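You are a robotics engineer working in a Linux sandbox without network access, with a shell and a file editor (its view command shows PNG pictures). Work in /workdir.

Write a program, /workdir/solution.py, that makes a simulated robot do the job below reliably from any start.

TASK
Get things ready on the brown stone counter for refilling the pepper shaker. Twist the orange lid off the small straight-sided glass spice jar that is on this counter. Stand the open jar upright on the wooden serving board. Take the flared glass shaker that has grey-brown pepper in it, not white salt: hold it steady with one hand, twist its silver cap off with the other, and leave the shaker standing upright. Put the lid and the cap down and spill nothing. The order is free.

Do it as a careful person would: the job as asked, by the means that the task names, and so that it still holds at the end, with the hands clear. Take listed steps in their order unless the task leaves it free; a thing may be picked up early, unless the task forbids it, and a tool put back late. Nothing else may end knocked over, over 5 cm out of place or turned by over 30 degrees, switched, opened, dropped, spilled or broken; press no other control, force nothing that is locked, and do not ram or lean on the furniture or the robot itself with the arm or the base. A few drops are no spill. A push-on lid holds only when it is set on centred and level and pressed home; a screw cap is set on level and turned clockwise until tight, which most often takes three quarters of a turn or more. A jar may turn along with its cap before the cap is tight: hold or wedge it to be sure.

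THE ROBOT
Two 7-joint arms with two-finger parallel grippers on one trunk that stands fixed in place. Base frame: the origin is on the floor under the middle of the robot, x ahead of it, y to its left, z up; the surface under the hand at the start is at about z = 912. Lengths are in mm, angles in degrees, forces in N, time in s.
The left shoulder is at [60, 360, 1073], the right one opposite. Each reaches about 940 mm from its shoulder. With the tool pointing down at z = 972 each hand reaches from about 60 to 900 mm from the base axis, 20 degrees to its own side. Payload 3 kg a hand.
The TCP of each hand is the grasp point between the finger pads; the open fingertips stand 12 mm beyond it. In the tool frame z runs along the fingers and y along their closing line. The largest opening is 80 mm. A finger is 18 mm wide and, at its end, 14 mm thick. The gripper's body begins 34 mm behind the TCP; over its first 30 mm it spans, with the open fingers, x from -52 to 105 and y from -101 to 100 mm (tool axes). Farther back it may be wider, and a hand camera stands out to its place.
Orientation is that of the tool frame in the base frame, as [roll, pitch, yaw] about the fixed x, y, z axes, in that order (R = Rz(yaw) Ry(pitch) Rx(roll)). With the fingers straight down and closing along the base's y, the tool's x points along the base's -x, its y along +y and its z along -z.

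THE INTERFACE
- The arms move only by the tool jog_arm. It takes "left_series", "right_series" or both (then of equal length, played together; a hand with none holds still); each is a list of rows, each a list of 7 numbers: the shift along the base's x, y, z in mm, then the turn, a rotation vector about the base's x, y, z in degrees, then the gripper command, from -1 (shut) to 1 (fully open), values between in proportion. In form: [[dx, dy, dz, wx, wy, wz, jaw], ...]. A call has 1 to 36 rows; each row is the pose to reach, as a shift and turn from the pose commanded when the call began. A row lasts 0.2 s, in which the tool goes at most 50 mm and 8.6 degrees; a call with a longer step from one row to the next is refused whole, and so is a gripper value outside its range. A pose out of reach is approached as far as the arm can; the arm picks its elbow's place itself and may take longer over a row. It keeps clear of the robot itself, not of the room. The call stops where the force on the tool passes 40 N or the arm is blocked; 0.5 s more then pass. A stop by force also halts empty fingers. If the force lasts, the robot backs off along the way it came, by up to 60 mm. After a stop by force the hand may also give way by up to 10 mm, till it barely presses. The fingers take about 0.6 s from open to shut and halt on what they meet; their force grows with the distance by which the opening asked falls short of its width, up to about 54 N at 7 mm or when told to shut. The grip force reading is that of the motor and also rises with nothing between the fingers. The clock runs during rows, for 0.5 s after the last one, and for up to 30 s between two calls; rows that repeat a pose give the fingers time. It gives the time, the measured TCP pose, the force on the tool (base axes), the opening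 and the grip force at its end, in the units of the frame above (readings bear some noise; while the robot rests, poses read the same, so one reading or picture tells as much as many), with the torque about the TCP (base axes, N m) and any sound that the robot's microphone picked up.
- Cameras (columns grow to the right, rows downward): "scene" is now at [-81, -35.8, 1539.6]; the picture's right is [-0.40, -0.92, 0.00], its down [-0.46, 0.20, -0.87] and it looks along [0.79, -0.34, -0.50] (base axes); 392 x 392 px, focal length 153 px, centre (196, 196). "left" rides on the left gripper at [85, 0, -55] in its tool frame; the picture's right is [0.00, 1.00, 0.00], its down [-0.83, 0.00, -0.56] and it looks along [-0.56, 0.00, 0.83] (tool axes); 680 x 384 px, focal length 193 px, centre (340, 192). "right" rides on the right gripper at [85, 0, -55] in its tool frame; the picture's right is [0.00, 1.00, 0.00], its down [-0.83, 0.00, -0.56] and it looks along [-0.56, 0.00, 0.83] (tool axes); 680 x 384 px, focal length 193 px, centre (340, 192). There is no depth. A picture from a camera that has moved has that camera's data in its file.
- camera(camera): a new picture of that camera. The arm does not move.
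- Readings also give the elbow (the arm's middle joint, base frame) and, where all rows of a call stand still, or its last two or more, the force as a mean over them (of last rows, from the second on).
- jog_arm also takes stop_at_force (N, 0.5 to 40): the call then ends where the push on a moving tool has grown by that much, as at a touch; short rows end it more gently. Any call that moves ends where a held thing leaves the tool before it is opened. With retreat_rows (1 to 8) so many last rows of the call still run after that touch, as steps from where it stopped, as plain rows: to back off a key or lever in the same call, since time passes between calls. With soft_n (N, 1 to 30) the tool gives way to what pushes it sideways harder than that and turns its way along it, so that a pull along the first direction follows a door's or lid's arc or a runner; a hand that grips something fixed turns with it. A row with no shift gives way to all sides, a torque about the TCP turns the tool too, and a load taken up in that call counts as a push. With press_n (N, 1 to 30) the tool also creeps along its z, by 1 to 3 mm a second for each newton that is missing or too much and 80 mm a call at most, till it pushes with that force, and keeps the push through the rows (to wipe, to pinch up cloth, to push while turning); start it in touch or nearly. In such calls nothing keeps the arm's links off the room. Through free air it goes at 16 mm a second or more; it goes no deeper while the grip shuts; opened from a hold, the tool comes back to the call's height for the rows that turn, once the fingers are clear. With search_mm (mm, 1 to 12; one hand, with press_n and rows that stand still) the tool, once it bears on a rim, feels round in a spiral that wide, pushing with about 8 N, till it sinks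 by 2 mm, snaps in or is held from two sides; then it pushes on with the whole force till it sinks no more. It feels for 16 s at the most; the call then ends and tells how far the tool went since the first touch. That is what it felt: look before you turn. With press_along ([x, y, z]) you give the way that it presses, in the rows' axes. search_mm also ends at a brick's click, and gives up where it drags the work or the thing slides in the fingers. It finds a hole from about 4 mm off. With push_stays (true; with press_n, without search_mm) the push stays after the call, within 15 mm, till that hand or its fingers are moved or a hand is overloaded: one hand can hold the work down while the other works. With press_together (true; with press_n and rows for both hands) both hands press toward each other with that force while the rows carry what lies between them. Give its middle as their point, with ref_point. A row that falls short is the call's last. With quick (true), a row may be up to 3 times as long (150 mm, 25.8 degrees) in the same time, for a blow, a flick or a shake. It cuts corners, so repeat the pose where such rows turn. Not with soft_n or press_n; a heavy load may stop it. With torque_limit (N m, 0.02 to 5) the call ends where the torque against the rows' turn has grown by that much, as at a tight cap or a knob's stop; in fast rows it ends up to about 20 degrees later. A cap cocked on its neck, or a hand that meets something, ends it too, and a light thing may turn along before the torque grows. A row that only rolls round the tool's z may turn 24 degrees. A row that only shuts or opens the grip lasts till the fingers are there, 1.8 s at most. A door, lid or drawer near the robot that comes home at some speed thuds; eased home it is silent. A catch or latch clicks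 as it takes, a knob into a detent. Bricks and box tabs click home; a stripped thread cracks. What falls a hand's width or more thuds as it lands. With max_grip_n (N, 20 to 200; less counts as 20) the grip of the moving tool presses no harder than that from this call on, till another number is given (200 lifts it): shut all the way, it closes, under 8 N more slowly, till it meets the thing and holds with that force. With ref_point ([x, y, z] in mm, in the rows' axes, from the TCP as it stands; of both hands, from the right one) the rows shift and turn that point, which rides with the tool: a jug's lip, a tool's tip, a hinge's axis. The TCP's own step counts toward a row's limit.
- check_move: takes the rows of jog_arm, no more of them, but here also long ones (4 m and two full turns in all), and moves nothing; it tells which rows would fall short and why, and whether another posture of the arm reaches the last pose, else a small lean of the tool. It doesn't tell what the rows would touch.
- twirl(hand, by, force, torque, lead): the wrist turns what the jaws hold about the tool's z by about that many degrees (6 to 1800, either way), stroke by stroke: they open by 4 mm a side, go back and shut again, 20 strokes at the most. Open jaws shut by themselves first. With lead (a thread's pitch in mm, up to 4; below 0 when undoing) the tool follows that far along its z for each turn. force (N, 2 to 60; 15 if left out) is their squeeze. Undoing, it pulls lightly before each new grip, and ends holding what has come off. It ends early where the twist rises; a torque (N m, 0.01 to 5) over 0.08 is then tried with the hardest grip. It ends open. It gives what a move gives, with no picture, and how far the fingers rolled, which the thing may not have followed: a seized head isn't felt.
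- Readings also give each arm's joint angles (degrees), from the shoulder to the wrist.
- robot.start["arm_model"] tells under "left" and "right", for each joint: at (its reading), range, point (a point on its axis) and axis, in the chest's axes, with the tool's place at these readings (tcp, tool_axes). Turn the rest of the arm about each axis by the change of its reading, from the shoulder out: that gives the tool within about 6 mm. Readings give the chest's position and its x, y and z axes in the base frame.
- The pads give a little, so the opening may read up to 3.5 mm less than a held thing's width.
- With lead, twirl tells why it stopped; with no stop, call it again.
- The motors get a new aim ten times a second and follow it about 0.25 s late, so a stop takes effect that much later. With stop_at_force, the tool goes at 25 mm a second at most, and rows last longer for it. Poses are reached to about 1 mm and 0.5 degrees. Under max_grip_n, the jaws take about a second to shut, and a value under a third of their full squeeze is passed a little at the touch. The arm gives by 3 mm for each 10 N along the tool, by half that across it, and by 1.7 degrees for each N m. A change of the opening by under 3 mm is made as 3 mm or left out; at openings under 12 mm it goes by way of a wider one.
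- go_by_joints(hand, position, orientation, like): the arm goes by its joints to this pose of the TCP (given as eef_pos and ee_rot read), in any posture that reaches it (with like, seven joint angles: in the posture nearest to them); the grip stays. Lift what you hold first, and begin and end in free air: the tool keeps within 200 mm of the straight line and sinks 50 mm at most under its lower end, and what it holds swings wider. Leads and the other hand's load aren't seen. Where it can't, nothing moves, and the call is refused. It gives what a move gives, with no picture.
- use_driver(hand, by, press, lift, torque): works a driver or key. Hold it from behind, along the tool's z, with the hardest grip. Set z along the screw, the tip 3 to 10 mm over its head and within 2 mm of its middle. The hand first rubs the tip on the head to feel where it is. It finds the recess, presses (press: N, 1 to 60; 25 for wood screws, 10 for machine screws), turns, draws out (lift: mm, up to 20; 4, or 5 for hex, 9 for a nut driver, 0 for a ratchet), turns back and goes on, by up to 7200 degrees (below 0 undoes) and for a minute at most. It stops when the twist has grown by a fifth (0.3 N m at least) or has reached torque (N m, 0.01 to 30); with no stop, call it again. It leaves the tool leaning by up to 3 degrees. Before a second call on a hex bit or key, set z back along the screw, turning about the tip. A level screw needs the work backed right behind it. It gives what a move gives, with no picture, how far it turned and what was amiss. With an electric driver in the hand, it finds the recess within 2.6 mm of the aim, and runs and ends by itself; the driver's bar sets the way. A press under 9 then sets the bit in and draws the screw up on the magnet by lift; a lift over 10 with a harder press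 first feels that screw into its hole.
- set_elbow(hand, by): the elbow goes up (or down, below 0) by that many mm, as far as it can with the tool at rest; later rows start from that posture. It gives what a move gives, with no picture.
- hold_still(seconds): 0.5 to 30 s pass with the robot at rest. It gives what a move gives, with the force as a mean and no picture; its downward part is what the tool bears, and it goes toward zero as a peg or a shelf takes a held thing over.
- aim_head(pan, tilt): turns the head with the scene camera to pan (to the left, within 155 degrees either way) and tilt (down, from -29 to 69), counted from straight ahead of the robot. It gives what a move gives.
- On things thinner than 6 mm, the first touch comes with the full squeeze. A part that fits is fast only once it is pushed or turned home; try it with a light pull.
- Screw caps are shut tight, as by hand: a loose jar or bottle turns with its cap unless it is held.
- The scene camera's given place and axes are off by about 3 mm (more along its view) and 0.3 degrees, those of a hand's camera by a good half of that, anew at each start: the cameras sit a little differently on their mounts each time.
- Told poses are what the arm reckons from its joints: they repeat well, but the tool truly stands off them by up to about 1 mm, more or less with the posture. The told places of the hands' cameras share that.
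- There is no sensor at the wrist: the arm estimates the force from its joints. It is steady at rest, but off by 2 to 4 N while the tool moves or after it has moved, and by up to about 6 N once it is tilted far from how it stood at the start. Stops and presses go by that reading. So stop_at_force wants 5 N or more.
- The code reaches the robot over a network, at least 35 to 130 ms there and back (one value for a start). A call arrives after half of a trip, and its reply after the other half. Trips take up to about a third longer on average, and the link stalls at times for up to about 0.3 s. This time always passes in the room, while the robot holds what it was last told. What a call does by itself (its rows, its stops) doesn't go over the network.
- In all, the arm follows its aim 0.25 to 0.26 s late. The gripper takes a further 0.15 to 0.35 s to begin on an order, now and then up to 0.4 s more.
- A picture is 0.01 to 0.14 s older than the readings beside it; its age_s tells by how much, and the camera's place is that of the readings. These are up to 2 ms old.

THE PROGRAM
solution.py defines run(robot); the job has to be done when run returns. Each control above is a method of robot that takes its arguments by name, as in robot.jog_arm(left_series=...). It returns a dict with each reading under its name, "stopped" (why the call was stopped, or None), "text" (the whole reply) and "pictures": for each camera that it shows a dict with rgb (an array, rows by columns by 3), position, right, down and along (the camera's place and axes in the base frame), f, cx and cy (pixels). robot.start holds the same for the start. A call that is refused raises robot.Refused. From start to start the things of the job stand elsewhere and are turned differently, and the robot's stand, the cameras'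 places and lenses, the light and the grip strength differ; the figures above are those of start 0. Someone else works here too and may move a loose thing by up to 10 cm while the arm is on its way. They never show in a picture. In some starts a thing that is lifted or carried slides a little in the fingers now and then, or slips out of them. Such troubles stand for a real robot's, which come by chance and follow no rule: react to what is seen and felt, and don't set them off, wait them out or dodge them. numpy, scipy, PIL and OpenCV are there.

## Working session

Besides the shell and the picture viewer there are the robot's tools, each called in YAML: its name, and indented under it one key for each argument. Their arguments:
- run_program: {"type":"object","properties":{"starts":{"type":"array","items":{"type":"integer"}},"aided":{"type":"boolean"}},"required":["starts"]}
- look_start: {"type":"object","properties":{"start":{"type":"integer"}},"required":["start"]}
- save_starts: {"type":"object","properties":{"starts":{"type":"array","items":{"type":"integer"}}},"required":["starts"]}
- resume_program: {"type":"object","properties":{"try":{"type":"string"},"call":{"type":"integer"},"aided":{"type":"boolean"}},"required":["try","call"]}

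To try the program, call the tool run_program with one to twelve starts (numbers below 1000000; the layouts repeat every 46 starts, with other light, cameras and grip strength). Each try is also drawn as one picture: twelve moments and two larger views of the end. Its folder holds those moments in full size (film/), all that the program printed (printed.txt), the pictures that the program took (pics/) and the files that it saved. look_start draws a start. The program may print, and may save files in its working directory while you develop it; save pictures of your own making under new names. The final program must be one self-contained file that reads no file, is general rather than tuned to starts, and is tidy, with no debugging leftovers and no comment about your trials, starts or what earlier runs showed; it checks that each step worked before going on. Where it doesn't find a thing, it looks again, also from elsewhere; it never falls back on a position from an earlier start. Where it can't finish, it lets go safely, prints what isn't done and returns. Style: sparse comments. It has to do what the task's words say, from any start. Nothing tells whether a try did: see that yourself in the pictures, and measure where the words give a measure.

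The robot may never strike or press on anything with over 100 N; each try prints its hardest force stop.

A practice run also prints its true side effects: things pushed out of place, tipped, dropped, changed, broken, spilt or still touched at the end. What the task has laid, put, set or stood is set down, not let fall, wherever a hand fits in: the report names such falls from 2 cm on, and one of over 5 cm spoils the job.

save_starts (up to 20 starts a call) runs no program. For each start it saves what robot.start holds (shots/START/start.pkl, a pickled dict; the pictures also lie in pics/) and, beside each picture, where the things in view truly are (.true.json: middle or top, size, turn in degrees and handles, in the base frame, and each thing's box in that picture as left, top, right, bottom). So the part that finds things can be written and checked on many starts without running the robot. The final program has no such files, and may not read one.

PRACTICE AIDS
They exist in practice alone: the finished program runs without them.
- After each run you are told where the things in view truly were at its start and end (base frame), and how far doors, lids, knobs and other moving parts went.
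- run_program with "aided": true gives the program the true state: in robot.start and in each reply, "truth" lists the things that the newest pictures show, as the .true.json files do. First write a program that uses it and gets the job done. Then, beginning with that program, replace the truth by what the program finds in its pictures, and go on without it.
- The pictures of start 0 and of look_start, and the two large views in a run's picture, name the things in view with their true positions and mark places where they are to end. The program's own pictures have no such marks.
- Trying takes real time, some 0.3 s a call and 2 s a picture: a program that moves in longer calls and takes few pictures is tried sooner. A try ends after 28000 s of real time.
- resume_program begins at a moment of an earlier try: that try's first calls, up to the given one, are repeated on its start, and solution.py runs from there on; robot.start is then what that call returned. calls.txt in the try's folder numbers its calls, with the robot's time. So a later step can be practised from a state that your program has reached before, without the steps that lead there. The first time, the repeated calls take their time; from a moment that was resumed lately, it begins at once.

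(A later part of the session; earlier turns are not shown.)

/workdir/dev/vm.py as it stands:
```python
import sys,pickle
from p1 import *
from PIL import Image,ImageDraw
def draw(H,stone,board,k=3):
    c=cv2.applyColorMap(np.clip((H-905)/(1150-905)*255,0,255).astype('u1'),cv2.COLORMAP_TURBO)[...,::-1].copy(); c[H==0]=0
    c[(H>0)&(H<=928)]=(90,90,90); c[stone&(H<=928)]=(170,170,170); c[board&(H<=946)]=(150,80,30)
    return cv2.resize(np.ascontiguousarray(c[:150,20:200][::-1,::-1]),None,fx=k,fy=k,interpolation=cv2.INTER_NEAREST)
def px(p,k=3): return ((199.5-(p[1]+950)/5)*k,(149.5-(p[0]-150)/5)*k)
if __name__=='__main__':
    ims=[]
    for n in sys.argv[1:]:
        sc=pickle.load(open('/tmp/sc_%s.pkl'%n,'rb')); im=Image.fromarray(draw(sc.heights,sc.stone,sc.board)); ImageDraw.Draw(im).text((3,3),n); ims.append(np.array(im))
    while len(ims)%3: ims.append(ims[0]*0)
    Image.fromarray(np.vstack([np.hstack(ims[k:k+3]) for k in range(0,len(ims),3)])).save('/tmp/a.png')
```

```bash
cd /workdir/dev; cat p2.py
```

```text
# Planning. A pose is x, y, z, yaw, tilt; the last two count from the hand's usual orientation.

POINTING_DOWN = np.diag([-1.0, 1.0, -1.0])
POINTING_RIGHT = np.array([[0.0, 1.0, 0.0], [0.0, 0.0, -1.0], [-1.0, 0.0, 0.0]])
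RIGHT_SHOULDER = np.array([60.0, -360.0, 1073.0])
CABINET_BOTTOM = COUNTER + 475
STOVE = 485.0
MARGIN = 28.0
HOVER_HEIGHT = COUNTER + 148
SURVEY_HEIGHT = COUNTER + 318
HAND_LEVELS = np.array([HOVER_HEIGHT, COUNTER + 175, COUNTER + 240, SURVEY_HEIGHT])
FOOT_LEVELS = COUNTER + np.array([7.0, 36.0, 66.0, 112.0])


def pose_at(point, yaw=0.0, tilt=0.0):
    return np.array([*point, yaw, tilt], float)


def at_level(poses, z):
    return poses + (z - poses[..., 2])[..., None] * [0, 0, 1, 0, 0]


def raised(poses, by):
    return at_level(poses, poses[..., 2] + by)


def between(a, b, count):
    return a[..., None, :] + (b - a)[..., None, :] * (np.arange(count)[:, None] + 0.5) / count


def span(a, b):
    return length((b - a) * [1, 1, 1, 1.5, 3])


def azimuth(points):
    return np.degrees(np.arctan2(points[..., 1] - RIGHT_SHOULDER[1], points[..., 0] - RIGHT_SHOULDER[0]))


def turning(poses):
    (cy, ct), (sy, st) = (np.moveaxis(f(np.radians(poses[..., 3:])), -1, 0) for f in (np.cos, np.sin))
    return np.stack([cy * ct, -sy, cy * st, sy * ct, cy, sy * st, -st, 0 * st, ct], -1).reshape(st.shape + (3, 3))


def hand_balls(opening):
    """The gripper, its camera and the wrist as balls (x, y, z, radius) in tool axes."""
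    balls = [(0, y, z, 23) for y in range(-84, 85, 28) for z in (-55, -92)]
    balls += [(-38, 0, -64, 21), (95, 0, -66, 23), (60, 0, -84, 12), (0, -70, -138, 27)]
    balls += [(0, 0, z, 46) for z in (-150, -200, -250)]
    balls += [(0, side * (opening / 2 + out), z, r)
              for side in (-1, 1) for out, z, r in ((7, 3, 10), (10, -12, 11), (15, -27, 14))]
    return np.array(balls, float)


def placed(balls, poses, usual):
    return poses[..., None, :3] + balls[:, :3] @ np.swapaxes(turning(poses) @ usual, -1, -2)


def forearm(poses):
    """Middles of 52 mm balls along the right forearm, with the elbow up."""
    along = -turning(poses)[..., 2]
    flange = poses[..., :3] - 207 * along
    back = at_height(RIGHT_SHOULDER - flange, 0.0)
    back /= length(back)[..., None] + 1e-9
    offset = back - along * (back * along).sum(-1, keepdims=True)
    wrist = flange + 88 * offset / (length(offset)[..., None] + 1e-9)
    far = length(RIGHT_SHOULDER - wrist)[..., None]
    bend = np.arccos(((393 ** 2 + far ** 2 - 327 ** 2) / (2 * 393 * far)).clip(-1, 1))
    slope = np.arcsin((RIGHT_SHOULDER - wrist)[..., 2:] / far) + 0.8 * bend
    rising, side = back * np.cos(slope) + UP * np.sin(slope), np.cross(back, UP)
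    return np.stack([wrist + up * rising + out * side for up in (0, 70, 140) for out in (0, 70)], -2)


def reachable(poses, wrists):
    """Whether the right arm takes these poses well inside its joints' ranges."""
    twist = poses[..., 3] - azimuth(poses)
    far_enough = length(poses[..., :2] - RIGHT_SHOULDER[:2]) > 240
    return (twist > -88) & (twist < 140) & far_enough & (length(wrists - RIGHT_SHOULDER) < 685)


def distance_to(mask):
    return cv2.distanceTransform(np.uint8(~mask), cv2.DIST_L2, 0)


class Space:
    """Distances to whatever stands on the counter or hangs above it."""

    def __init__(self, heights, scene, corner):
        x, y = np.moveaxis(GRID - corner, -1, 0)
        cabinets = (x > 348) | (x - y > 392) | (y < -335) | (np.hypot(x - 305, y + 55) < 48)
        flat = np.array([distance_to((heights > max(z, COUNTER + 16)) | (cabinets & (z >= CABINET_BOTTOM)))
                         for z in COUNTER + CELL * np.arange(SHAPE[2])]).clip(0, 20) ** 2
        squares = flat.copy()
        for k in range(1, 18):
            np.minimum(squares[k:], flat[:-k] + k * k, out=squares[k:])
            np.minimum(squares[:-k], flat[k:] + k * k, out=squares[:-k])
        self.distance = np.moveaxis(CELL * np.sqrt(squares), 0, -1)

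        ground = np.where(heights > COUNTER + 16, heights, COUNTER)
        ground[scene.plank] = np.maximum(ground[scene.plank], BOARD)
        ground[(distance_to(scene.plank) < 4) & (ground > COUNTER) & (ground < BOARD + 14)] = BOARD
        doubtful = inset(scene.plank) > 12
        ground[doubtful] = np.maximum(ground[doubtful], BOARD + 28)
        bare = scene.wood & (heights < BOARD + 28)
        ground[bare] = BOARD
        ground[((x < 0) & (y > 0)) | (y > STOVE)] = np.inf
        self.free = {COUNTER: inset((ground == COUNTER) & (heights > 0)), BOARD: inset(bare)}
        self.passage = np.dstack([inset(ground <= foot - 6) for foot in FOOT_LEVELS])
        self.landing = np.where(inset(scene.plank) > 15, BOARD, COUNTER)

    def at(self, points):
        return self.distance[cell_of(points)]

    def gaps(self, poses, opening, load=None):
        """Free room round each part of the right arm and its load."""
        balls, arm = hand_balls(opening), forearm(poses)
        gaps = [self.at(placed(balls, poses, POINTING_DOWN)) - balls[:, 3], self.at(arm) - 52,
                np.where(reachable(poses, arm[..., 0, :]), MARGIN, -50)[..., None]]
        if load is not None:
            level = np.maximum(np.searchsorted(FOOT_LEVELS, poses[..., 2] - load.grip + 0.5) - 1, 0)
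            gaps += 3 * [self.passage[(*cell_of(poses[..., :2]), level)][..., None] - load.radius + 10]
        return np.concatenate(gaps, -1)

    def room(self, poses, opening, load=None):
        return self.gaps(poses, opening, load).min(-1)

    def toll(self, poses, opening, load=None):
        """The cost of a millimetre of way: it rises near things, and with how far a load could fall."""
        gaps = self.gaps(poses, opening, load)
        tight = np.maximum(MARGIN - gaps, 0)
        toll = 1 + (tight * tight * tight).sum(-1) / 300 + 2000 * (gaps.min(-1) < 4)
        if load is None:
            return toll
        return toll + ((poses[..., 2] - load.grip - self.landing[cell_of(poses[..., :2])]) / 14) ** 2


class Roadmap:
    """The cheapest ways from a pose through a lattice of poses. A load stays upright."""

    def __init__(self, space, start, tilt, opening, load=None):
        self.space, self.hand = space, (opening, load)
        levels, step = (HAND_LEVELS, 20.0) if load is None else (FOOT_LEVELS + load.grip, 12.0)
        self.axes = [np.arange(270, 900, step), np.arange(-790, 0, step), levels,
                     np.arange(-90.0, 151, 15), np.unique(np.round([start[4], tilt], -1))]
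        self.start = self.lifted(start)
        poses = np.stack(np.meshgrid(*self.axes, indexing="ij"), -1)
        tolls = np.array([space.toll(part, *self.hand) for part in poses]).ravel()
        index = np.arange(tolls.size).reshape(poses.shape[:-1])
        pairs = [(index[:-1, :-1], index[1:, 1:]), (index[:-1, 1:], index[1:, :-1])]
        pairs += [(np.delete(index, -1, axis), np.delete(index, 0, axis)) for axis in range(5)]
        a, b = (np.concatenate([pair[k].ravel() for pair in pairs]) for k in (0, 1))
        self.poses = poses.reshape(-1, 5)
        prices = span(self.poses[a], self.poses[b]) * (tolls[a] + tolls[b]) / 2
        self.costs, self.before = csgraph.dijkstra(csr_matrix((prices, (a, b)), (tolls.size,) * 2), directed=False,
                                                   indices=self.node(self.start), return_predecessors=True)

    def lifted(self, poses):
        """A load travels on the next level above where it stands."""
        if self.hand[1] is None:
            return poses
        return at_level(poses, self.axes[2][np.searchsorted(self.axes[2][:-1], poses[..., 2] + 1)])

    def node(self, poses):
        nearest = [abs(poses[..., k, None] - axis).argmin(-1) for k, axis in enumerate(self.axes)]
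        return np.ravel_multi_index(nearest, [len(axis) for axis in self.axes])

    def cost(self, goals):
        return self.costs[self.node(self.lifted(goals))]

    def price(self, a, b):
        return span(a, b) * self.space.toll(between(a, b, 40), *self.hand).mean(-1)

    def way(self, goal):
        """The corners of the way to the goal, from the start on."""
        path = [self.lifted(goal)]
        node = self.node(path[0])
        while node >= 0:
            path.append(self.poses[node])
            node = self.before[node]
        path = np.array([self.start, *path[::-1]])
        totals = np.append(0, self.price(path[:-1], path[1:]).cumsum())
        kept = [0]
        while kept[-1] < len(path) - 1:
            k = kept[-1]
            worthwhile = self.price(path[k], path[k + 1:]) <= 1.02 * (totals[k + 1:] - totals[k]) + 1
            kept.append(k + 1 + np.flatnonzero(worthwhile).max())
        path = path[kept]
        least = min(3, self.space.room(path[[0, -1]], *self.hand).min() - 4)
        if self.space.room(between(path[:-1], path[1:], 60), *self.hand).min() < least:
            raise Trouble("there is no clear way for the hand")
        return path


# Moving

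class Hand:
    def __init__(self, robot, side, usual, readings):
        self.robot, self.side, self.usual, self.readings = robot, side, usual, readings
        self.opening = 80.0
        self.pose = np.zeros(5)
        self.settle()

    def read(self, name):
        return np.array(self.readings[f"{self.side}_{name}"], float)

    def measured_axes(self):
        return Rotation.from_euler("xyz", self.read("ee_rot"), degrees=True).as_matrix()

    def settle(self):
        """Take the measured pose as the commanded one."""
        self.axes = self.measured_axes()
        turn = self.axes @ self.usual.T
        yaw, tilt = np.degrees(np.arctan2([-turn[0, 1], -turn[2, 0]], [turn[1, 1], turn[2, 2]]))
        self.pose = pose_at(self.read("eef_pos"), self.pose[3] + (yaw - self.pose[3] + 180) % 360 - 180, tilt)

    def play(self, poses, **options):
        """Run through poses, one a row; false if the hand was stopped or fell short."""
        while len(poses):
            count = min(36, 1 + int((abs(poses[1:, 3] - self.pose[3]) < 165).cumprod().sum()))
            part, poses = poses[:count], poses[count:]
            axes = turning(part) @ self.usual
            turns = Rotation.from_matrix(axes @ self.axes.T).as_rotvec(degrees=True)
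            rows = np.c_[part[:, :3] - self.pose[:3], turns, np.full(count, self.opening / 40 - 1)]
            self.readings.update(self.robot.jog_arm(**{f"{self.side}_series": rows.tolist()}, **options))
            self.pose, self.axes = part[-1].copy(), axes[-1]
            short = (length(self.read("eef_pos") - self.pose[:3]) > 9
                     or Rotation.from_matrix(self.measured_axes() @ self.axes.T).magnitude() > 0.1)
            if self.readings["stopped"] or short:
                self.settle()
                return False
        return True

    def go(self, *goals, step=40.0, rest=0):
        """Ease from goal to goal, by at most `step` mm a row."""
        rows, here = [], self.pose
        for goal in goals:
            count = int(np.ceil(1.5 * max(length(goal[:3] - here[:3]) / step, length(goal[3:] - here[3:]) / 7.5, 0.1)))
            t = np.arange(1, count + 1)[:, None] / count
            rows += list(here + (goal - here) * t * t * (3 - 2 * t))
            here = goal
        if not self.play(np.array(rows + rest * [here])):
            raise Trouble(f"the {self.side} hand was held up")

    def creep(self, goal, step=5.0, force=10.0):
        """Go slowly until something is touched; true if nothing was."""
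        count = max(1, int(np.ceil(span(self.pose, goal) / step)))
        return self.play(np.linspace(self.pose, goal, count + 1)[1:], stop_at_force=force)

    def grip(self, opening):
        self.opening = opening
        self.play(np.array([self.pose] * 3))

    def loaded(self):
        return self.opening == 0 and self.read("width") > 10

    def holds(self, width, slack=3.0):
        return self.opening == 0 and abs(self.read("width") - width) < slack
```

```bash
cd /workdir/dev; cat p3.py; cat p4.py
```

```text
# The job

WAITING = pose_at((230, -190, COUNTER + 33), 56)
HOLDING_JOINTS = [115, 25, -45, 138, -136, 62, -186]
STROKE = (-50, 110)
MATCH = {"orange": 0.35, "holes": 0.45, "mouth": 0.17}


def backed(holds, by=48):
    """The left hand's poses drawn back along its fingers."""
    return holds - by * np.concatenate([(turning(holds) @ POINTING_RIGHT)[..., 2], 0 * holds[..., 3:]], -1)


class Job:
    def __init__(self, robot):
        self.robot = robot
        self.readings = dict(robot.start)
        self.left = Hand(robot, "left", POINTING_RIGHT, self.readings)
        self.right = Hand(robot, "right", POINTING_DOWN, self.readings)
        self.mount = mount_error(View.of(robot.start["pictures"]["right"]), self.right.pose[:3], self.right.axes)
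        self.scene = self.heights = self.space = self.corner = self.load = None
        self.places, self.homes, self.bystanders = {}, {}, []
        self.opened = set()
        self.surveys = 0

    # Knowing where things are

    def look(self):
        return View.of(self.robot.camera(camera="right")["pictures"]["right"], self.right.axes @ self.mount)

    def sweep(self, x, ys, z, tilt=0.0):
        views = []
        for y in ys:
            self.right.go(pose_at((x, y, z), 0, tilt))
            views.append(self.look())
        return views

    def survey(self):
        """Map the counter, from a little elsewhere each time."""
        def mapped():
            heights = height_map(sweeps)
            front, wing = (WAITING[0] + 70, -400) if self.corner is None else self.corner + [-10, 20]
            heights[(GRID[..., 0] < front) & (GRID[..., 1] > wing)] = 0
            return heights

        shift = 17.0 * (self.surveys % 3)
        self.surveys += 1
        if self.space is not None:
            self.travel(pose_at((380 + shift, -40 - shift, SURVEY_HEIGHT)))
        sweeps = [self.sweep(380 + shift, np.arange(-40, -680, -48) - shift, SURVEY_HEIGHT)]
        edge, wing = inner_corner(mapped()) if self.corner is None else self.corner
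        ys = np.arange(wing + 10, -30, 48) + shift / 2
        self.right.go(pose_at((400, ys[0], SURVEY_HEIGHT)))
        sweeps.append(self.sweep(edge + 200 - shift, ys, SURVEY_HEIGHT))
        sweeps.append(self.sweep(edge + 180 - shift, ys[-2::-1], SURVEY_HEIGHT + 10, -25))
        self.take_in(Scene(sum(sweeps, []), mapped()))

    def take_in(self, scene):
        self.scene, self.heights = scene, scene.heights.copy()
        for vessel in {JAR, SHAKER} - self.opened:
            self.places.pop(vessel.shut, None)
            for top in scene.find(vessel.shut):
                self.places[vessel.shut] = top
                self.homes.setdefault(vessel, top)
        if self.corner is None:
            self.corner = inner_corner(scene.heights)
            self.bystanders = [top for top in scene.uprights()
                               if all(length(top[:2] - known[:2]) > 30 for known in self.places.values())]
        for cover in self.places.keys() & COVERS:
            self.mark(self.places[cover] + 5 * UP, cover.radius + 3)
        self.update_space()

    def whereabouts(self, thing):
        """The thing's top in the latest survey, or None. Open vessels and covers are told by their last place."""
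        last = self.places.get(thing)
        if last is None or thing in (JAR.shut, SHAKER.shut):
            return last
        others = [top for other, top in self.places.items() if other is not thing] + self.bystanders
        tops = [top for top in self.scene.find(thing) if all(length(top[:2] - other[:2]) > 25 for other in others)]
        return min(tops, key=lambda top: length(top - last), default=None)

    def search(self, thing):
        for _ in range(2):
            self.survey()
            top = self.whereabouts(thing)
            if top is not None:
                return top
        raise Trouble(f"the {thing.name} isn't to be found")

    def seen(self, thing, guess, reach=14, leeway=0.0):
        """Where the thing's top is in new pictures, or None. Clear glass takes several."""
        views, here = [self.look()], self.right.pose
        if thing.top == "mouth":
            for turn in (-35, 35):
                pose = here + [0, 0, 0, turn, 0]
                if self.space.room(between(here, pose, 8), 80).min() > 15:
                    self.right.go(pose, rest=1)
                    views.append(self.look())
            self.right.go(here)
        top, score = locate(views, thing, guess, self.scene.colour, reach)
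        return top if score > MATCH[thing.top] - leeway else None

    def mark(self, top, radius, heights=None):
        heights = self.heights if heights is None else heights
        near = length(GRID - top[:2]) <= radius
        heights[near] = np.maximum(heights[near], top[2])

    def without(self, thing, top):
        heights = self.heights.copy()
        heights[(length(GRID - top[:2]) < thing.radius + 21) & (heights < top[2] + 18)] = COUNTER
        return np.where(self.scene.plank & (heights == COUNTER), BOARD, heights)

    def erase(self, thing, top):
        self.heights = self.without(thing, top)
        self.scene.wood |= self.scene.plank & (length(GRID - top[:2]) < thing.radius + 12)
        self.update_space()

    def note(self, thing, top):
        self.places[thing] = top
        self.mark(top + 5 * UP, thing.radius + 3)
        self.update_space()

    def update_space(self):
        heights = self.heights.copy()
        if self.left.opening == 0:
            balls = np.vstack([hand_balls(56), (-88, 0, -207, 60)])
            for centre, radius in zip(placed(balls, self.left.pose, POINTING_RIGHT), balls[:, 3]):
                self.mark(centre + radius * UP, radius, heights)
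        self.space = Space(heights, self.scene, self.corner)

    # Choosing

    def column(self, poses, opening):
        """The room for the hand from these poses up to where it hovers."""
        return self.space.room(np.linspace(poses, at_level(poses, HOVER_HEIGHT), 4), opening).min(0)

    def choose_grasp(self, thing, top, tilts, opening=80):
        point = top - (thing.height - thing.grip) * UP
        poses = np.array([pose_at(point, yaw, tilt) for yaw in range(-90, 151, 10) for tilt in tilts])
        room = self.column(poses, opening)
        cost = 3 * np.maximum(MARGIN - room, 0) + 0.8 * abs(poses[:, 4]) + 0.03 * abs(poses[:, 3] - azimuth(point))
        if room[cost.argmin()] < 2:
            raise Trouble(f"there is no room for the hand at the {thing.name}")
        return poses[cost.argmin()]

    def choose_hold(self, vessel, top):
        """The left hand's pose at the front edge for holding the vessel, and how awkward it is."""
        space = Space(self.without(vessel.shut, top), self.scene, self.corner)
        (edge, wing), radius = self.corner, vessel.shut.radius
        ys = np.arange(wing + STOVE - 160, max(wing + 160, -335), -10)
        y, straighter, shallower = (a.ravel() for a in np.meshgrid(ys, (0, 7), (0, 6, 12, 18)))
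        slant = 22 - 0.08 * (y + 130) - straighter
        # The left camera hangs in front of the slab, which bounds how far in the fingers get.
        depth = 80 * np.cos(np.radians(slant)) - 14 * np.sin(np.radians(slant)) - 17 - shallower
        holds = np.stack(np.broadcast_arrays(edge + depth, y, WAITING[2], 90 - slant, 0), -1)
        balls = hand_balls(80)
        approach = np.concatenate([np.linspace(holds, backed(holds), 3), np.linspace(backed(holds), WAITING, 8)])
        twists = np.array([at_level(holds, COUNTER + vessel.shut.height - 2.5) * [1, 1, 1, 0, 0]] * 9)
        twists[..., 3] = azimuth(holds) + np.linspace(*STROKE, 9)[:, None]
        rooms = np.array([(space.at(placed(balls, approach, POINTING_RIGHT)) - balls[:, 3]).min((0, 2)),
                          space.room(twists, 56).min(0), space.at(at_height(holds, COUNTER + 12)) - radius, depth - radius])
        cost = (0.5 * (np.maximum(14 - rooms, 0) ** 2).sum(0) + 0.5 * shallower + 2.5 * straighter
                + 0.1 * length(holds[:, :2] - top[:2]) + 0.15 * abs(y + 210))
        cost += 1000 * ((rooms.min(0) < 0) | (depth < radius + 3))
        return holds[cost.argmin()], cost.min()

    def choose_station(self, thing, hold, roadmap):
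        goals = np.array([pose_at(at_height(hold, COUNTER + thing.grip), yaw, roadmap.axes[4][0])
                          for yaw in roadmap.axes[3]])
        return goals[(4 * np.maximum(MARGIN - self.column(goals, 80), 0) + 0.05 * roadmap.cost(goals)).argmin()]

    def choose_spot(self, thing, tilts, roadmap=None):
        """The right hand's pose for putting a cover or an open vessel down for good."""
        level, margin = (BOARD, 45) if thing is JAR.open else (COUNTER, 60)
        free, spots = self.space.free[level].ravel(), GRID.reshape(-1, 2)
        cost = 0.3 * np.maximum(margin - free, 0) ** 2 + 0.1 * length(spots - self.right.pose[:2])
        if level == COUNTER:
            x, y = (spots - self.corner).T
            cost += np.minimum(120 - x, 200 - abs(y - 270)).clip(0)
        if thing in COVERS:
            ends = [self.homes.get(SHAKER), self.places.get(JAR.shut), GRID[self.scene.plank].mean(0)]
            lanes = np.concatenate([np.linspace(self.right.pose[:2], end[:2], 20) for end in ends if end is not None])
            cost += 1.5 * np.maximum(75 - length(spots[:, None] - lanes).min(1), 0)
        if thing is SHAKER.open:
            away = length(spots - self.homes[SHAKER][:2])
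            cost += 0.3 * away + 10 * np.maximum(away - 200, 0)
        order = [k for k in cost.argsort() if free[k] > thing.radius + 4][:2400]
        if not order:
            raise Trouble(f"there is no free place for the {thing.name}")
        order = order[::1 + len(order) // 600]
        poses = np.array([[(*spot, level + thing.grip, yaw, tilt) for yaw in range(-60, 136, 15) for tilt in tilts]
                          for spot in spots[order]])
        room = self.column(poses, 80)
        cost = cost[order, None] + 4 * np.maximum(MARGIN - room, 0) + 0.4 * abs(poses[..., 4]) + 1000 * (room < 4)
        if roadmap is not None:
            cost = cost + 0.05 * roadmap.cost(poses)
        if (room < 4).all():
            raise Trouble(f"there is no room for the hand to set the {thing.name} down")
        return poses[np.unravel_index(cost.argmin(), cost.shape)]

    def plan(self, thing, start, hold=None):
        """The way of a thing from the hand's pose `start` to the holding place, or else to its own."""
        roadmap = Roadmap(self.space, start, start[4], thing.width, thing)
        if hold is None:
            return roadmap.way(self.choose_spot(thing, roadmap.axes[4], roadmap))
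        return roadmap.way(self.choose_station(thing, hold, roadmap))

    # Doing

    def get_ready(self):
        right = self.right
        right.grip(80)
        right.go(at_level(right.pose, max(right.pose[2], SURVEY_HEIGHT)), pose_at((400, -480, SURVEY_HEIGHT)))
        axes = turning(WAITING) @ POINTING_RIGHT
        orientation = [0, 90, float(np.degrees(np.arctan2(-axes[0, 1], axes[1, 1])))]
        self.readings.update(self.robot.go_by_joints(
            hand="left", position=[330, -60, 1170], orientation=orientation, like=HOLDING_JOINTS))
        self.left.settle()
        self.left.go(WAITING + [30, 30, 140, 0, 0], WAITING)

    def travel(self, goal):
        """Take the empty right hand to a pose at or above the hovering height."""
        right = self.right
        way = [at_level(right.pose, max(right.pose[2], HOVER_HEIGHT)), goal]
        if self.space.room(between(*way, 40), 80).min() < 20:
            way = Roadmap(self.space, way[0], goal[4], 80).way(goal)
        right.go(*way, rest=1)

    def take(self, thing, grasp):
        """Come down on a thing and grip it; true if it is as wide as it should be."""
        right, opening = self.right, self.right.opening
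        if right.creep(grasp):
            right.grip(0)
            if right.holds(thing.width) or thing in COVERS and right.loaded():
                self.load = thing
                return True
            right.grip(opening)
        right.go(at_level(right.pose, HOVER_HEIGHT), step=15)
        return False

    def pick(self, thing, top):
        """Grip a thing that stands free; false if it isn't where it was seen."""
        right = self.right
        self.erase(thing, top)
        grasp = self.choose_grasp(thing, top, (0,) if thing in COVERS else range(-30, 31, 10))
        self.travel(at_level(grasp, HOVER_HEIGHT))
        for height, reach, leeway in ((min(top[2] + 46, HOVER_HEIGHT), 14, 0.0), (top[2] + 26, 8, 0.1)):
            right.go(at_level(grasp, right.pose[2]), at_level(grasp, height), rest=1)
            found = self.seen(thing, top, reach, leeway)
            if found is None and thing not in COVERS:
                return False
            top = top if found is None else found
            grasp[:2] = top[:2]
        right.go(at_level(grasp, top[2] + 18))
        return self.take(thing, grasp)

    def carry(self, way):
        """Take the load along the way; where it slips or is held up, only to the nearest free place."""
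        def borne(pose):
            return max(free[cell_of(pose[:2])] for free in self.space.free.values()) > self.load.radius

        right, width = self.right, self.right.read("width")
        stages = [stage for a, b in zip([right.pose, *way], way) for stage in np.linspace(a, b, 2 + int(span(a, b) // 90))[1:]]
        if not all(right.creep(stage, 5, 12) and right.holds(width, 2) for stage in stages):
            if right.loaded() and not borne(right.pose):
                refuge = min(filter(borne, stages), key=lambda stage: span(stage, right.pose), default=way[-1])
                right.creep(raised(right.pose, 15))
                right.creep(at_level(refuge, right.pose[2]), 5, 12)

    def set_down(self):
        """Lower the load till it is borne, let go and rise; tells where its top should be."""
        right, thing, level = self.right, self.load, self.scene.level(self.right.pose)
        if right.loaded():
            right.creep(at_level(right.pose, COUNTER + thing.grip - 6), 1, 6)
            if right.pose[2] < COUNTER + thing.grip + 10:
                level = COUNTER
            right.grip(min(thing.width + 20, 80))
        self.load, top = None, at_height(right.pose, level + thing.height)
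        right.go(at_level(right.pose, max(top[2] + 28, right.pose[2])), step=10, rest=1)
        right.grip(80)
        return top

    def shift(self, thing, hold=None, way=None):
        """Bring a thing to the holding place or its own, and take it up again if it slips or was moved."""
        top = self.places.get(thing)
        for _ in range(8):
            if self.load or self.pick(thing, top):
                way = self.plan(thing, self.right.pose, hold) if way is None else way
                goal = at_height(way[-1], self.scene.level(way[-1]) + thing.height)
                self.carry(way)
                self.places[thing] = top = self.set_down()
                if length(top - goal) < 8:
                    top = self.seen(thing, top, 14, 0.05)
                    if top is not None and length(top - goal) < 8:
                        return self.note(thing, top)
                top, way = self.search(thing), None
                if length(top - goal) < 12 and thing not in COVERS:
                    return self.note(thing, top)
            else:
                top = self.search(thing)
        raise Trouble(f"the {thing.name} didn't get to its place")

    def measure(self, thing, top):
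        """The top of a vessel at the holding place, from two sides."""
        origins, sights = [], []
        for twist in (40, STROKE[0]):
            self.right.go(pose_at(top + 30 * UP, azimuth(top) + twist), rest=1)
            view = self.look()
            point, score = locate([view], thing, top, self.scene.colour, 14)
            if score < MATCH[thing.top] - 0.1:
                raise Trouble(f"the {thing.name} isn't where it was put")
            origins.append(view.position)
            sights.append(point - view.position)
        return crossing(origins, sights)

    def steady(self, vessel, hold):
        """Grip the standing vessel with the left hand."""
        left, top = self.left, self.places[vessel.shut]
        self.travel(pose_at(at_height(top, HOVER_HEIGHT), azimuth(top) + 40))
        hold = pose_at(at_height(self.measure(vessel.shut, top), hold[2]), hold[3])
        left.go(backed(hold), step=25)
        if not left.creep(hold):
            raise Trouble("the left hand met something")
        left.grip(0)
        if not left.holds(vessel.barrel):
            raise Trouble(f"the left hand didn't get the {vessel.shut.name}")
        self.update_space()

    def unscrew(self, vessel):
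        """Take the cover off and lay it down."""
        left, right, cover = self.left, self.right, vessel.cover
        top = self.measure(vessel.shut, self.places[vessel.shut])
        mouth = at_height(top, COUNTER + vessel.open.height)
        self.erase(vessel.shut, top)
        self.mark(mouth, vessel.open.radius + 3)
        self.update_space()
        first, last = (pose_at(top - (cover.height - cover.grip) * UP, azimuth(top) + twist) for twist in STROKE)
        way = self.plan(cover, last)
        for stroke in range(8):
            rise = min(1.3 * stroke, 3)
            right.grip(cover.width + 16)
            right.go(raised(first, rise))
            right.grip(0)
            if not right.holds(cover.width):
                raise Trouble(f"the {cover.name} wasn't gripped")
            end = raised(last, rise + 1.3)
            right.go(end, rest=1)
            if not left.holds(vessel.barrel):
                raise Trouble(f"the {vessel.shut.name} left the holding hand")
            if stroke:
                before = right.read("eef_pos")[2]
                right.go(raised(end, 5), rest=2)
                if right.read("eef_pos")[2] - before > 4 and right.creep(way[0], 4, 12):
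                    break
                right.go(end)
        else:
            raise Trouble(f"the {cover.name} doesn't come off")
        self.opened.add(vessel)
        del self.places[vessel.shut]
        self.places[vessel.open], self.load = mouth, cover
        self.shift(cover, way=way)

    def take_over(self, thing):
        """Grip the open vessel with the right hand before the left lets go."""
        top, opening = self.places[thing], thing.width + 14
        tilt = self.choose_spot(thing, (0, -10, -20))[4] if thing is JAR.open else 0
        self.erase(thing, top)
        grasp = self.choose_grasp(thing, top, (tilt,), opening)
        self.travel(at_level(grasp, HOVER_HEIGHT))
        self.right.grip(opening)
        if not self.take(thing, grasp):
            raise Trouble(f"the {thing.name} wasn't gripped")
        self.withdraw_left()

    def withdraw_left(self):
        left = self.left
        if span(left.pose, WAITING) > 10:
            left.grip(80)
            left.go(backed(left.pose), WAITING, step=20)
            self.update_space()

    def let_go(self):
        right = self.right
        if self.load:
            thing = self.load
            self.places[thing] = self.set_down()
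        elif right.opening == 0:
            right.grip(min(right.read("width") + 16, 80))
        right.go(at_level(right.pose, max(right.pose[2], HOVER_HEIGHT)), step=15)
        right.grip(80)
        self.withdraw_left()

    def done(self, vessel):
        top = self.whereabouts(vessel.open)
        if top is None:
            return False
        self.places[vessel.open] = top
        if vessel is JAR:
            return inset(self.scene.plank)[cell_of(top[:2])] > 12
        return length(top[:2] - self.homes[vessel][:2]) < 230

    def effort(self, vessel):
        top = self.places.get(vessel.shut)
        return 0 if vessel in self.opened else 3000 if top is None else self.choose_hold(vessel, top)[1]

    def attend(self, vessel):
        if self.whereabouts(vessel.open if vessel in self.opened else vessel.shut) is None:
            raise Trouble(f"the {vessel.shut.name} isn't to be found")
        if vessel not in self.opened:
            hold, cost = self.choose_hold(vessel, self.places[vessel.shut])
            if cost > 1000:
                raise Trouble(f"there is no room to hold the {vessel.shut.name}")
            self.shift(vessel.shut, hold)
            self.steady(vessel, hold)
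            self.unscrew(vessel)
            self.take_over(vessel.open)
        self.shift(vessel.open)


def run(robot):
    job = Job(robot)
    failures = {JAR: 0, SHAKER: 0}
    pending = list(failures)
    try:
        job.get_ready()
        for _ in range(9):
            job.survey()
            pending = [vessel for vessel in failures if not job.done(vessel)]
            hopeful = [vessel for vessel in pending if failures[vessel] < 3]
            if not hopeful:
                break
            vessel = min(hopeful, key=lambda vessel: (failures[vessel], job.effort(vessel)))
            try:
                job.attend(vessel)
            except (Trouble, robot.Refused) as trouble:
                print("Setback:", trouble)
                failures[vessel] += 1
                job.let_go()
    except (Trouble, robot.Refused) as trouble:
        print("Stopped:", trouble)
    for vessel in pending:
        print(f"Not done: the {vessel.shut.name}", "isn't in its place" if vessel in job.opened else "isn't open")
    if not pending:
        print("Done: the open jar stands on the board, the open shaker on the counter.")


# ---- dev logger
import time, functools, traceback
LOG = open('log.txt', 'w')
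np.set_printoptions(precision=1, suppress=True, linewidth=200)
def log(*a): print(*a, file=LOG, flush=True)
STD = ('clock', 'left_', 'right_', 'chest', 'head pan', 'left joints allow', 'right joints allow')
class Spy:
    def __init__(s, r): s.r = r; s.start = r.start; s.Refused = r.Refused; s.n = 0; s.T = {}; s.quiet = False
    def __getattr__(s, name):
        def f(**k):
            r = getattr(s.r, name)(**k); s.n += 1
            t = r.get('truth')
            if t:
                t = t.get('things', t) if isinstance(t, dict) else t
                for q in t:
                    n = q['name']; c = np.array([*q['centre'], q.get('tilt') or 0], float)
                    if sum(o['name'] == n for o in t) > 1 or any(w in n for w in ('tealight', 'sponge', 'drawer', 'knob')): continue
                    if n in s.T and abs(c - s.T[n]).max() > 1.5 or n not in s.T and n in ('spice jar', 'pepper shaker', 'wooden serving board'):
                        log('   TRUTH', s.n, n, c); s.T[n] = c
                    s.T.setdefault(n, c)
            if 'left_eef_pos' in r:
                extra = [l[:160] for l in r['text'].split('\n') if not l.startswith(STD) and not l.startswith('stopped')]
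                h = 'left' if 'left_series' in k or k.get('hand') == 'left' else 'right'; o = 'left' if h == 'right' else 'right'
                e = np.array(r['right_elbow']) - RIGHT_SHOULDER; w = np.array(r['right_eef_pos']) - RIGHT_SHOULDER
                info = 'swing %.0f' % ((w[0] * e[1] - w[1] * e[0]) / np.hypot(*w[:2])) if h == 'right' else 'q ' + str(np.round(r['left_joint angles']).astype(int))
                if not s.quiet or extra or r['stopped']:
                    log(s.n, 't', r['clock'], h[0].upper(), r[h + '_eef_pos'], 'yaw %.0f' % (r[h + '_ee_rot'][2] % 360 - 180), 'w', r[h + '_width'], 'g', r[h + '_grasp_force'], 'F', r[h + '_wrist_force'], info, '| w', r[o + '_width'], 'STOP ' + str(r['stopped'])[:90] if r['stopped'] else '', extra or '')
            elif not s.quiet and name != 'camera': log(s.n, name)
            return r
        return f
def trace(owner, name, show=True):
    g = owner[name] if isinstance(owner, dict) else getattr(owner, name)
    def f(*a, **k):
        t = time.process_time()
        if not show: log('==', name, *[x.name for x in a if isinstance(x, Thing)])
        if name == 'survey': SPY.quiet = True
        try: r = g(*a, **k)
        except Trouble as e: log('   TROUBLE in', name, e); raise
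        finally:
            if name == 'survey': SPY.quiet = False
        if name == 'survey': log('   corner', a[0].corner, {t.name: p for t, p in a[0].places.items()})
        if show:
            extra = ''
            if name == 'way':
                P = np.concatenate([np.linspace(p, q, 30) for p, q in zip(r, r[1:])]); extra = 'room %.0f' % a[0].space.room(P, *a[0].hand).min()
            if name in ('choose_grasp', 'choose_spot'): extra = 'room %.0f' % a[0].column(r, 80)
            if name == 'locate': extra = a[1].name + ' moved %.1f' % length(r[0] - a[2])
            log('  ', name, str(r.round().astype(int).tolist() if name == 'way' else r).replace('array', '').replace('  ', ' '), extra, '%.1fs' % (time.process_time() - t))
        return r
    if isinstance(owner, dict): owner[name] = f
    else: setattr(owner, name, f)
for n in 'survey pick carry set_down steady unscrew take_over shift search let_go attend'.split(): trace(Job, n, False)
for n in 'choose_grasp choose_hold choose_spot measure whereabouts'.split(): trace(Job, n)
trace(Roadmap, 'way'); trace(globals(), 'locate')
_run = run
def run(robot):
    global SPY
    SPY = Spy(robot); _run(SPY)
```

```bash
cd /workdir/dev; cat sv.py; cat surveys.py; cat kin.py; cat scan4.py; ls /workdir /workdir/dev; ls /workdir/tries 2>/dev/null | tail -30
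```

```text
import sys
from surveys import *
from vm import draw
from PIL import Image
ims=[]
for a in sys.argv[1:]:
    d,k=a.split(':'); S=surveys('../runs/'+d)[int(k)]; H=height_map(S); sc=Scene(sum(S,[]),H); pickle.dump(sc,open('/tmp/sc_%s_%s_%s.pkl'%(d[:3],d.split('start')[1],k),'wb'))
    ims.append(np.hstack([draw(H,sc.plank,sc.wood),cv2.resize(np.ascontiguousarray((sc.plan(BOARD)*1.5).clip(0,255).astype('u1')[:150,20:200][::-1,::-1]),None,fx=3,fy=3),draw(np.where(sc.wood,932,np.where(sc.plank,1000,915)),sc.wood,sc.wood)]))
Image.fromarray(np.vstack(ims)).save('/tmp/a.png')
import glob,pickle,sys,os
from common import pic,load,room
from p1 import *
TT=np.array([[0,1,0],[-.8290,0,-.5592],[-.5592,0,.8290]])
def views(d):
    fs=sorted(glob.glob(d+'/pics/*_right.png'),key=lambda f:int(os.path.basename(f).split('_')[0])); P=[pic(f) for f in fs]
    v=View.of(P[0]); ax=v.axes.T@TT; e=mount_error(v,v.position-ax@[85,0,-55],ax)
    return [(int(os.path.basename(f).split('_')[0]),View.of(p,View.of(p).axes.T@TT@e)) for f,p in zip(fs[1:],P[1:])]
def surveys(d):
    V=views(d); groups=[]
    for n,v in V:
        if groups and length(v.axes[2]-groups[-1][-1].axes[2])<0.05 and abs(v.position-groups[-1][-1].position)[[0,2]].max()<8 and 35<abs(v.position[1]-groups[-1][-1].position[1])<60: groups[-1].append(v)
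        else: groups.append([v])
    groups=[g for g in groups if len(g)>5]
    return [groups[k:k+3] for k in range(0,len(groups)-2,3)]
if __name__=='__main__':
    from multiprocessing import Pool
    def one(d):
        s=int(d.split('start')[1]); out=[]
        if '010' in d:
            S=pickle.load(open('/tmp/sw.pkl','rb'))[str(s)][0]; L=[[[View(*v) for v in w] for w in S]]
        else: L=surveys(d)
        for k,S in enumerate(L):
            sc=Scene(S); pickle.dump(sc,open('/tmp/sc_%s_%d_%d.pkl'%(d.split('/')[-1][:3],s,k),'wb'))
            off=room(load(s%46)[1]); print(d,k,[len(w) for w in S],'corner err',sc.corner-off-[320,-485],flush=True)
    cv2.setNumThreads(1)
    Pool(4).map(one,sorted(glob.glob('../runs/010_*')+glob.glob('../runs/015_*')))
import numpy as np, pickle
from scipy.spatial.transform import Rotation as Rot
from scipy.optimize import least_squares
S=pickle.load(open('/workdir/shots/0/start.pkl','rb'))
AM=S['arm_model']; CH=np.array(S['chest position'])
def fk(h,q):
    m=AM[h]; R=np.eye(3); t=np.zeros(3); pts=[]
    for k in range(7):
        p=np.array(m['point'][k]); a=np.array(m['axis'][k]); a=a/np.linalg.norm(a)
        pts.append(R@p+t+CH)
        Rk=Rot.from_rotvec(a*np.radians(q[k]-m['at'][k])).as_matrix()
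        t=R@(p-Rk@p)+t; R=R@Rk
    return R@np.array(m['tcp'])+t+CH, R@np.array(m['tool_axes']).T, np.array(pts)
def ik(h,p,R,q0,w=0.02):
    rg=np.array(AM[h]['range'])
    def f(q):
        pp,RR,_=fk(h,q)
        return np.r_[pp-p,200*Rot.from_matrix(RR@R.T).as_rotvec(),w*(q-q0)]
    r=least_squares(f,np.clip(q0,rg[:,0]+3.1,rg[:,1]-3.1),bounds=(rg[:,0]+3,rg[:,1]-3))
    return r.x,np.linalg.norm(r.fun[:6])
def side(az,cam=-1):
    z=np.array([np.cos(np.radians(az)),np.sin(np.radians(az)),0]); x=np.array([0,0,cam*1.]); return np.c_[x,np.cross(z,x),z]
if __name__=='__main__':
    np.set_printoptions(precision=0,suppress=True,linewidth=200)
    rng=np.random.default_rng(0)
    for az in(-45,-70,-90):
      print(az)
      for k in range(8):
        q0=np.array(AM['left']['at'])+rng.normal(0,40,7)*(k>0)
        q,e=ik('left',np.array([430,-200,1100.]),side(az),q0)
        p,R,pts=fk('left',q)
        print(q,round(e,1),'elbow',pts[3],'wrist',pts[4])
exec(open('scan3.py').read().split('for x in')[0])
for P in [(330,170,1150),(380,170,1150),(400,200,1150),(330,60,1130),(300,-60,1100),(220,-155,1080),(220,-155,945),(220,-205,945),(220,-300,945),(370,-155,945),(370,-300,945)]:
  o=[]
  for az in(0,-10,-20,-25,-30,-35):
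    q,e=ik2(np.array(P,float),side(az),np.array([42,0,32,140,-138,60,-195.])); m=np.minimum(q-rg[:,0],rg[:,1]-q)
    o.append('%d: %2.0f(q%d)%s'%(az,m.min(),m.argmin()+1,' ' if e<1 else '!'))
    if az==-10 and P[1]>0 or az==-30 and P[1]<0: qq=q; Q=fk('left',q)[2]
  print(P,*o,qq,Q[3],Q[4])
/workdir:
dev
pics
runs
shots
solution.py
start0

/workdir/dev:
A
base.py
c1.py
c2.py
c3.py
common.py
crop.py
e_edge.py
e_slip.py
h1.py
kin.py
lay.py
laymap.py
m1.png
m2.png
m3.png
mont.py
mouths.py
mp.py
o1.png
o1.py
p1.py
p2.py
p3.py
p4.py
s1.py
s2.py
scan.py
scan2.py
scan3.py
scan4.py
scenes.py
slides.py
surveys.py
sv.py
synth.py
t1.py
tb.py
to.py
to2.py
to3.py
tp.py
tp2.py
tp3.py
tv.py
tv2.py
tv3.py
tv4.py
tv5.py
v1.py
vm.py
```

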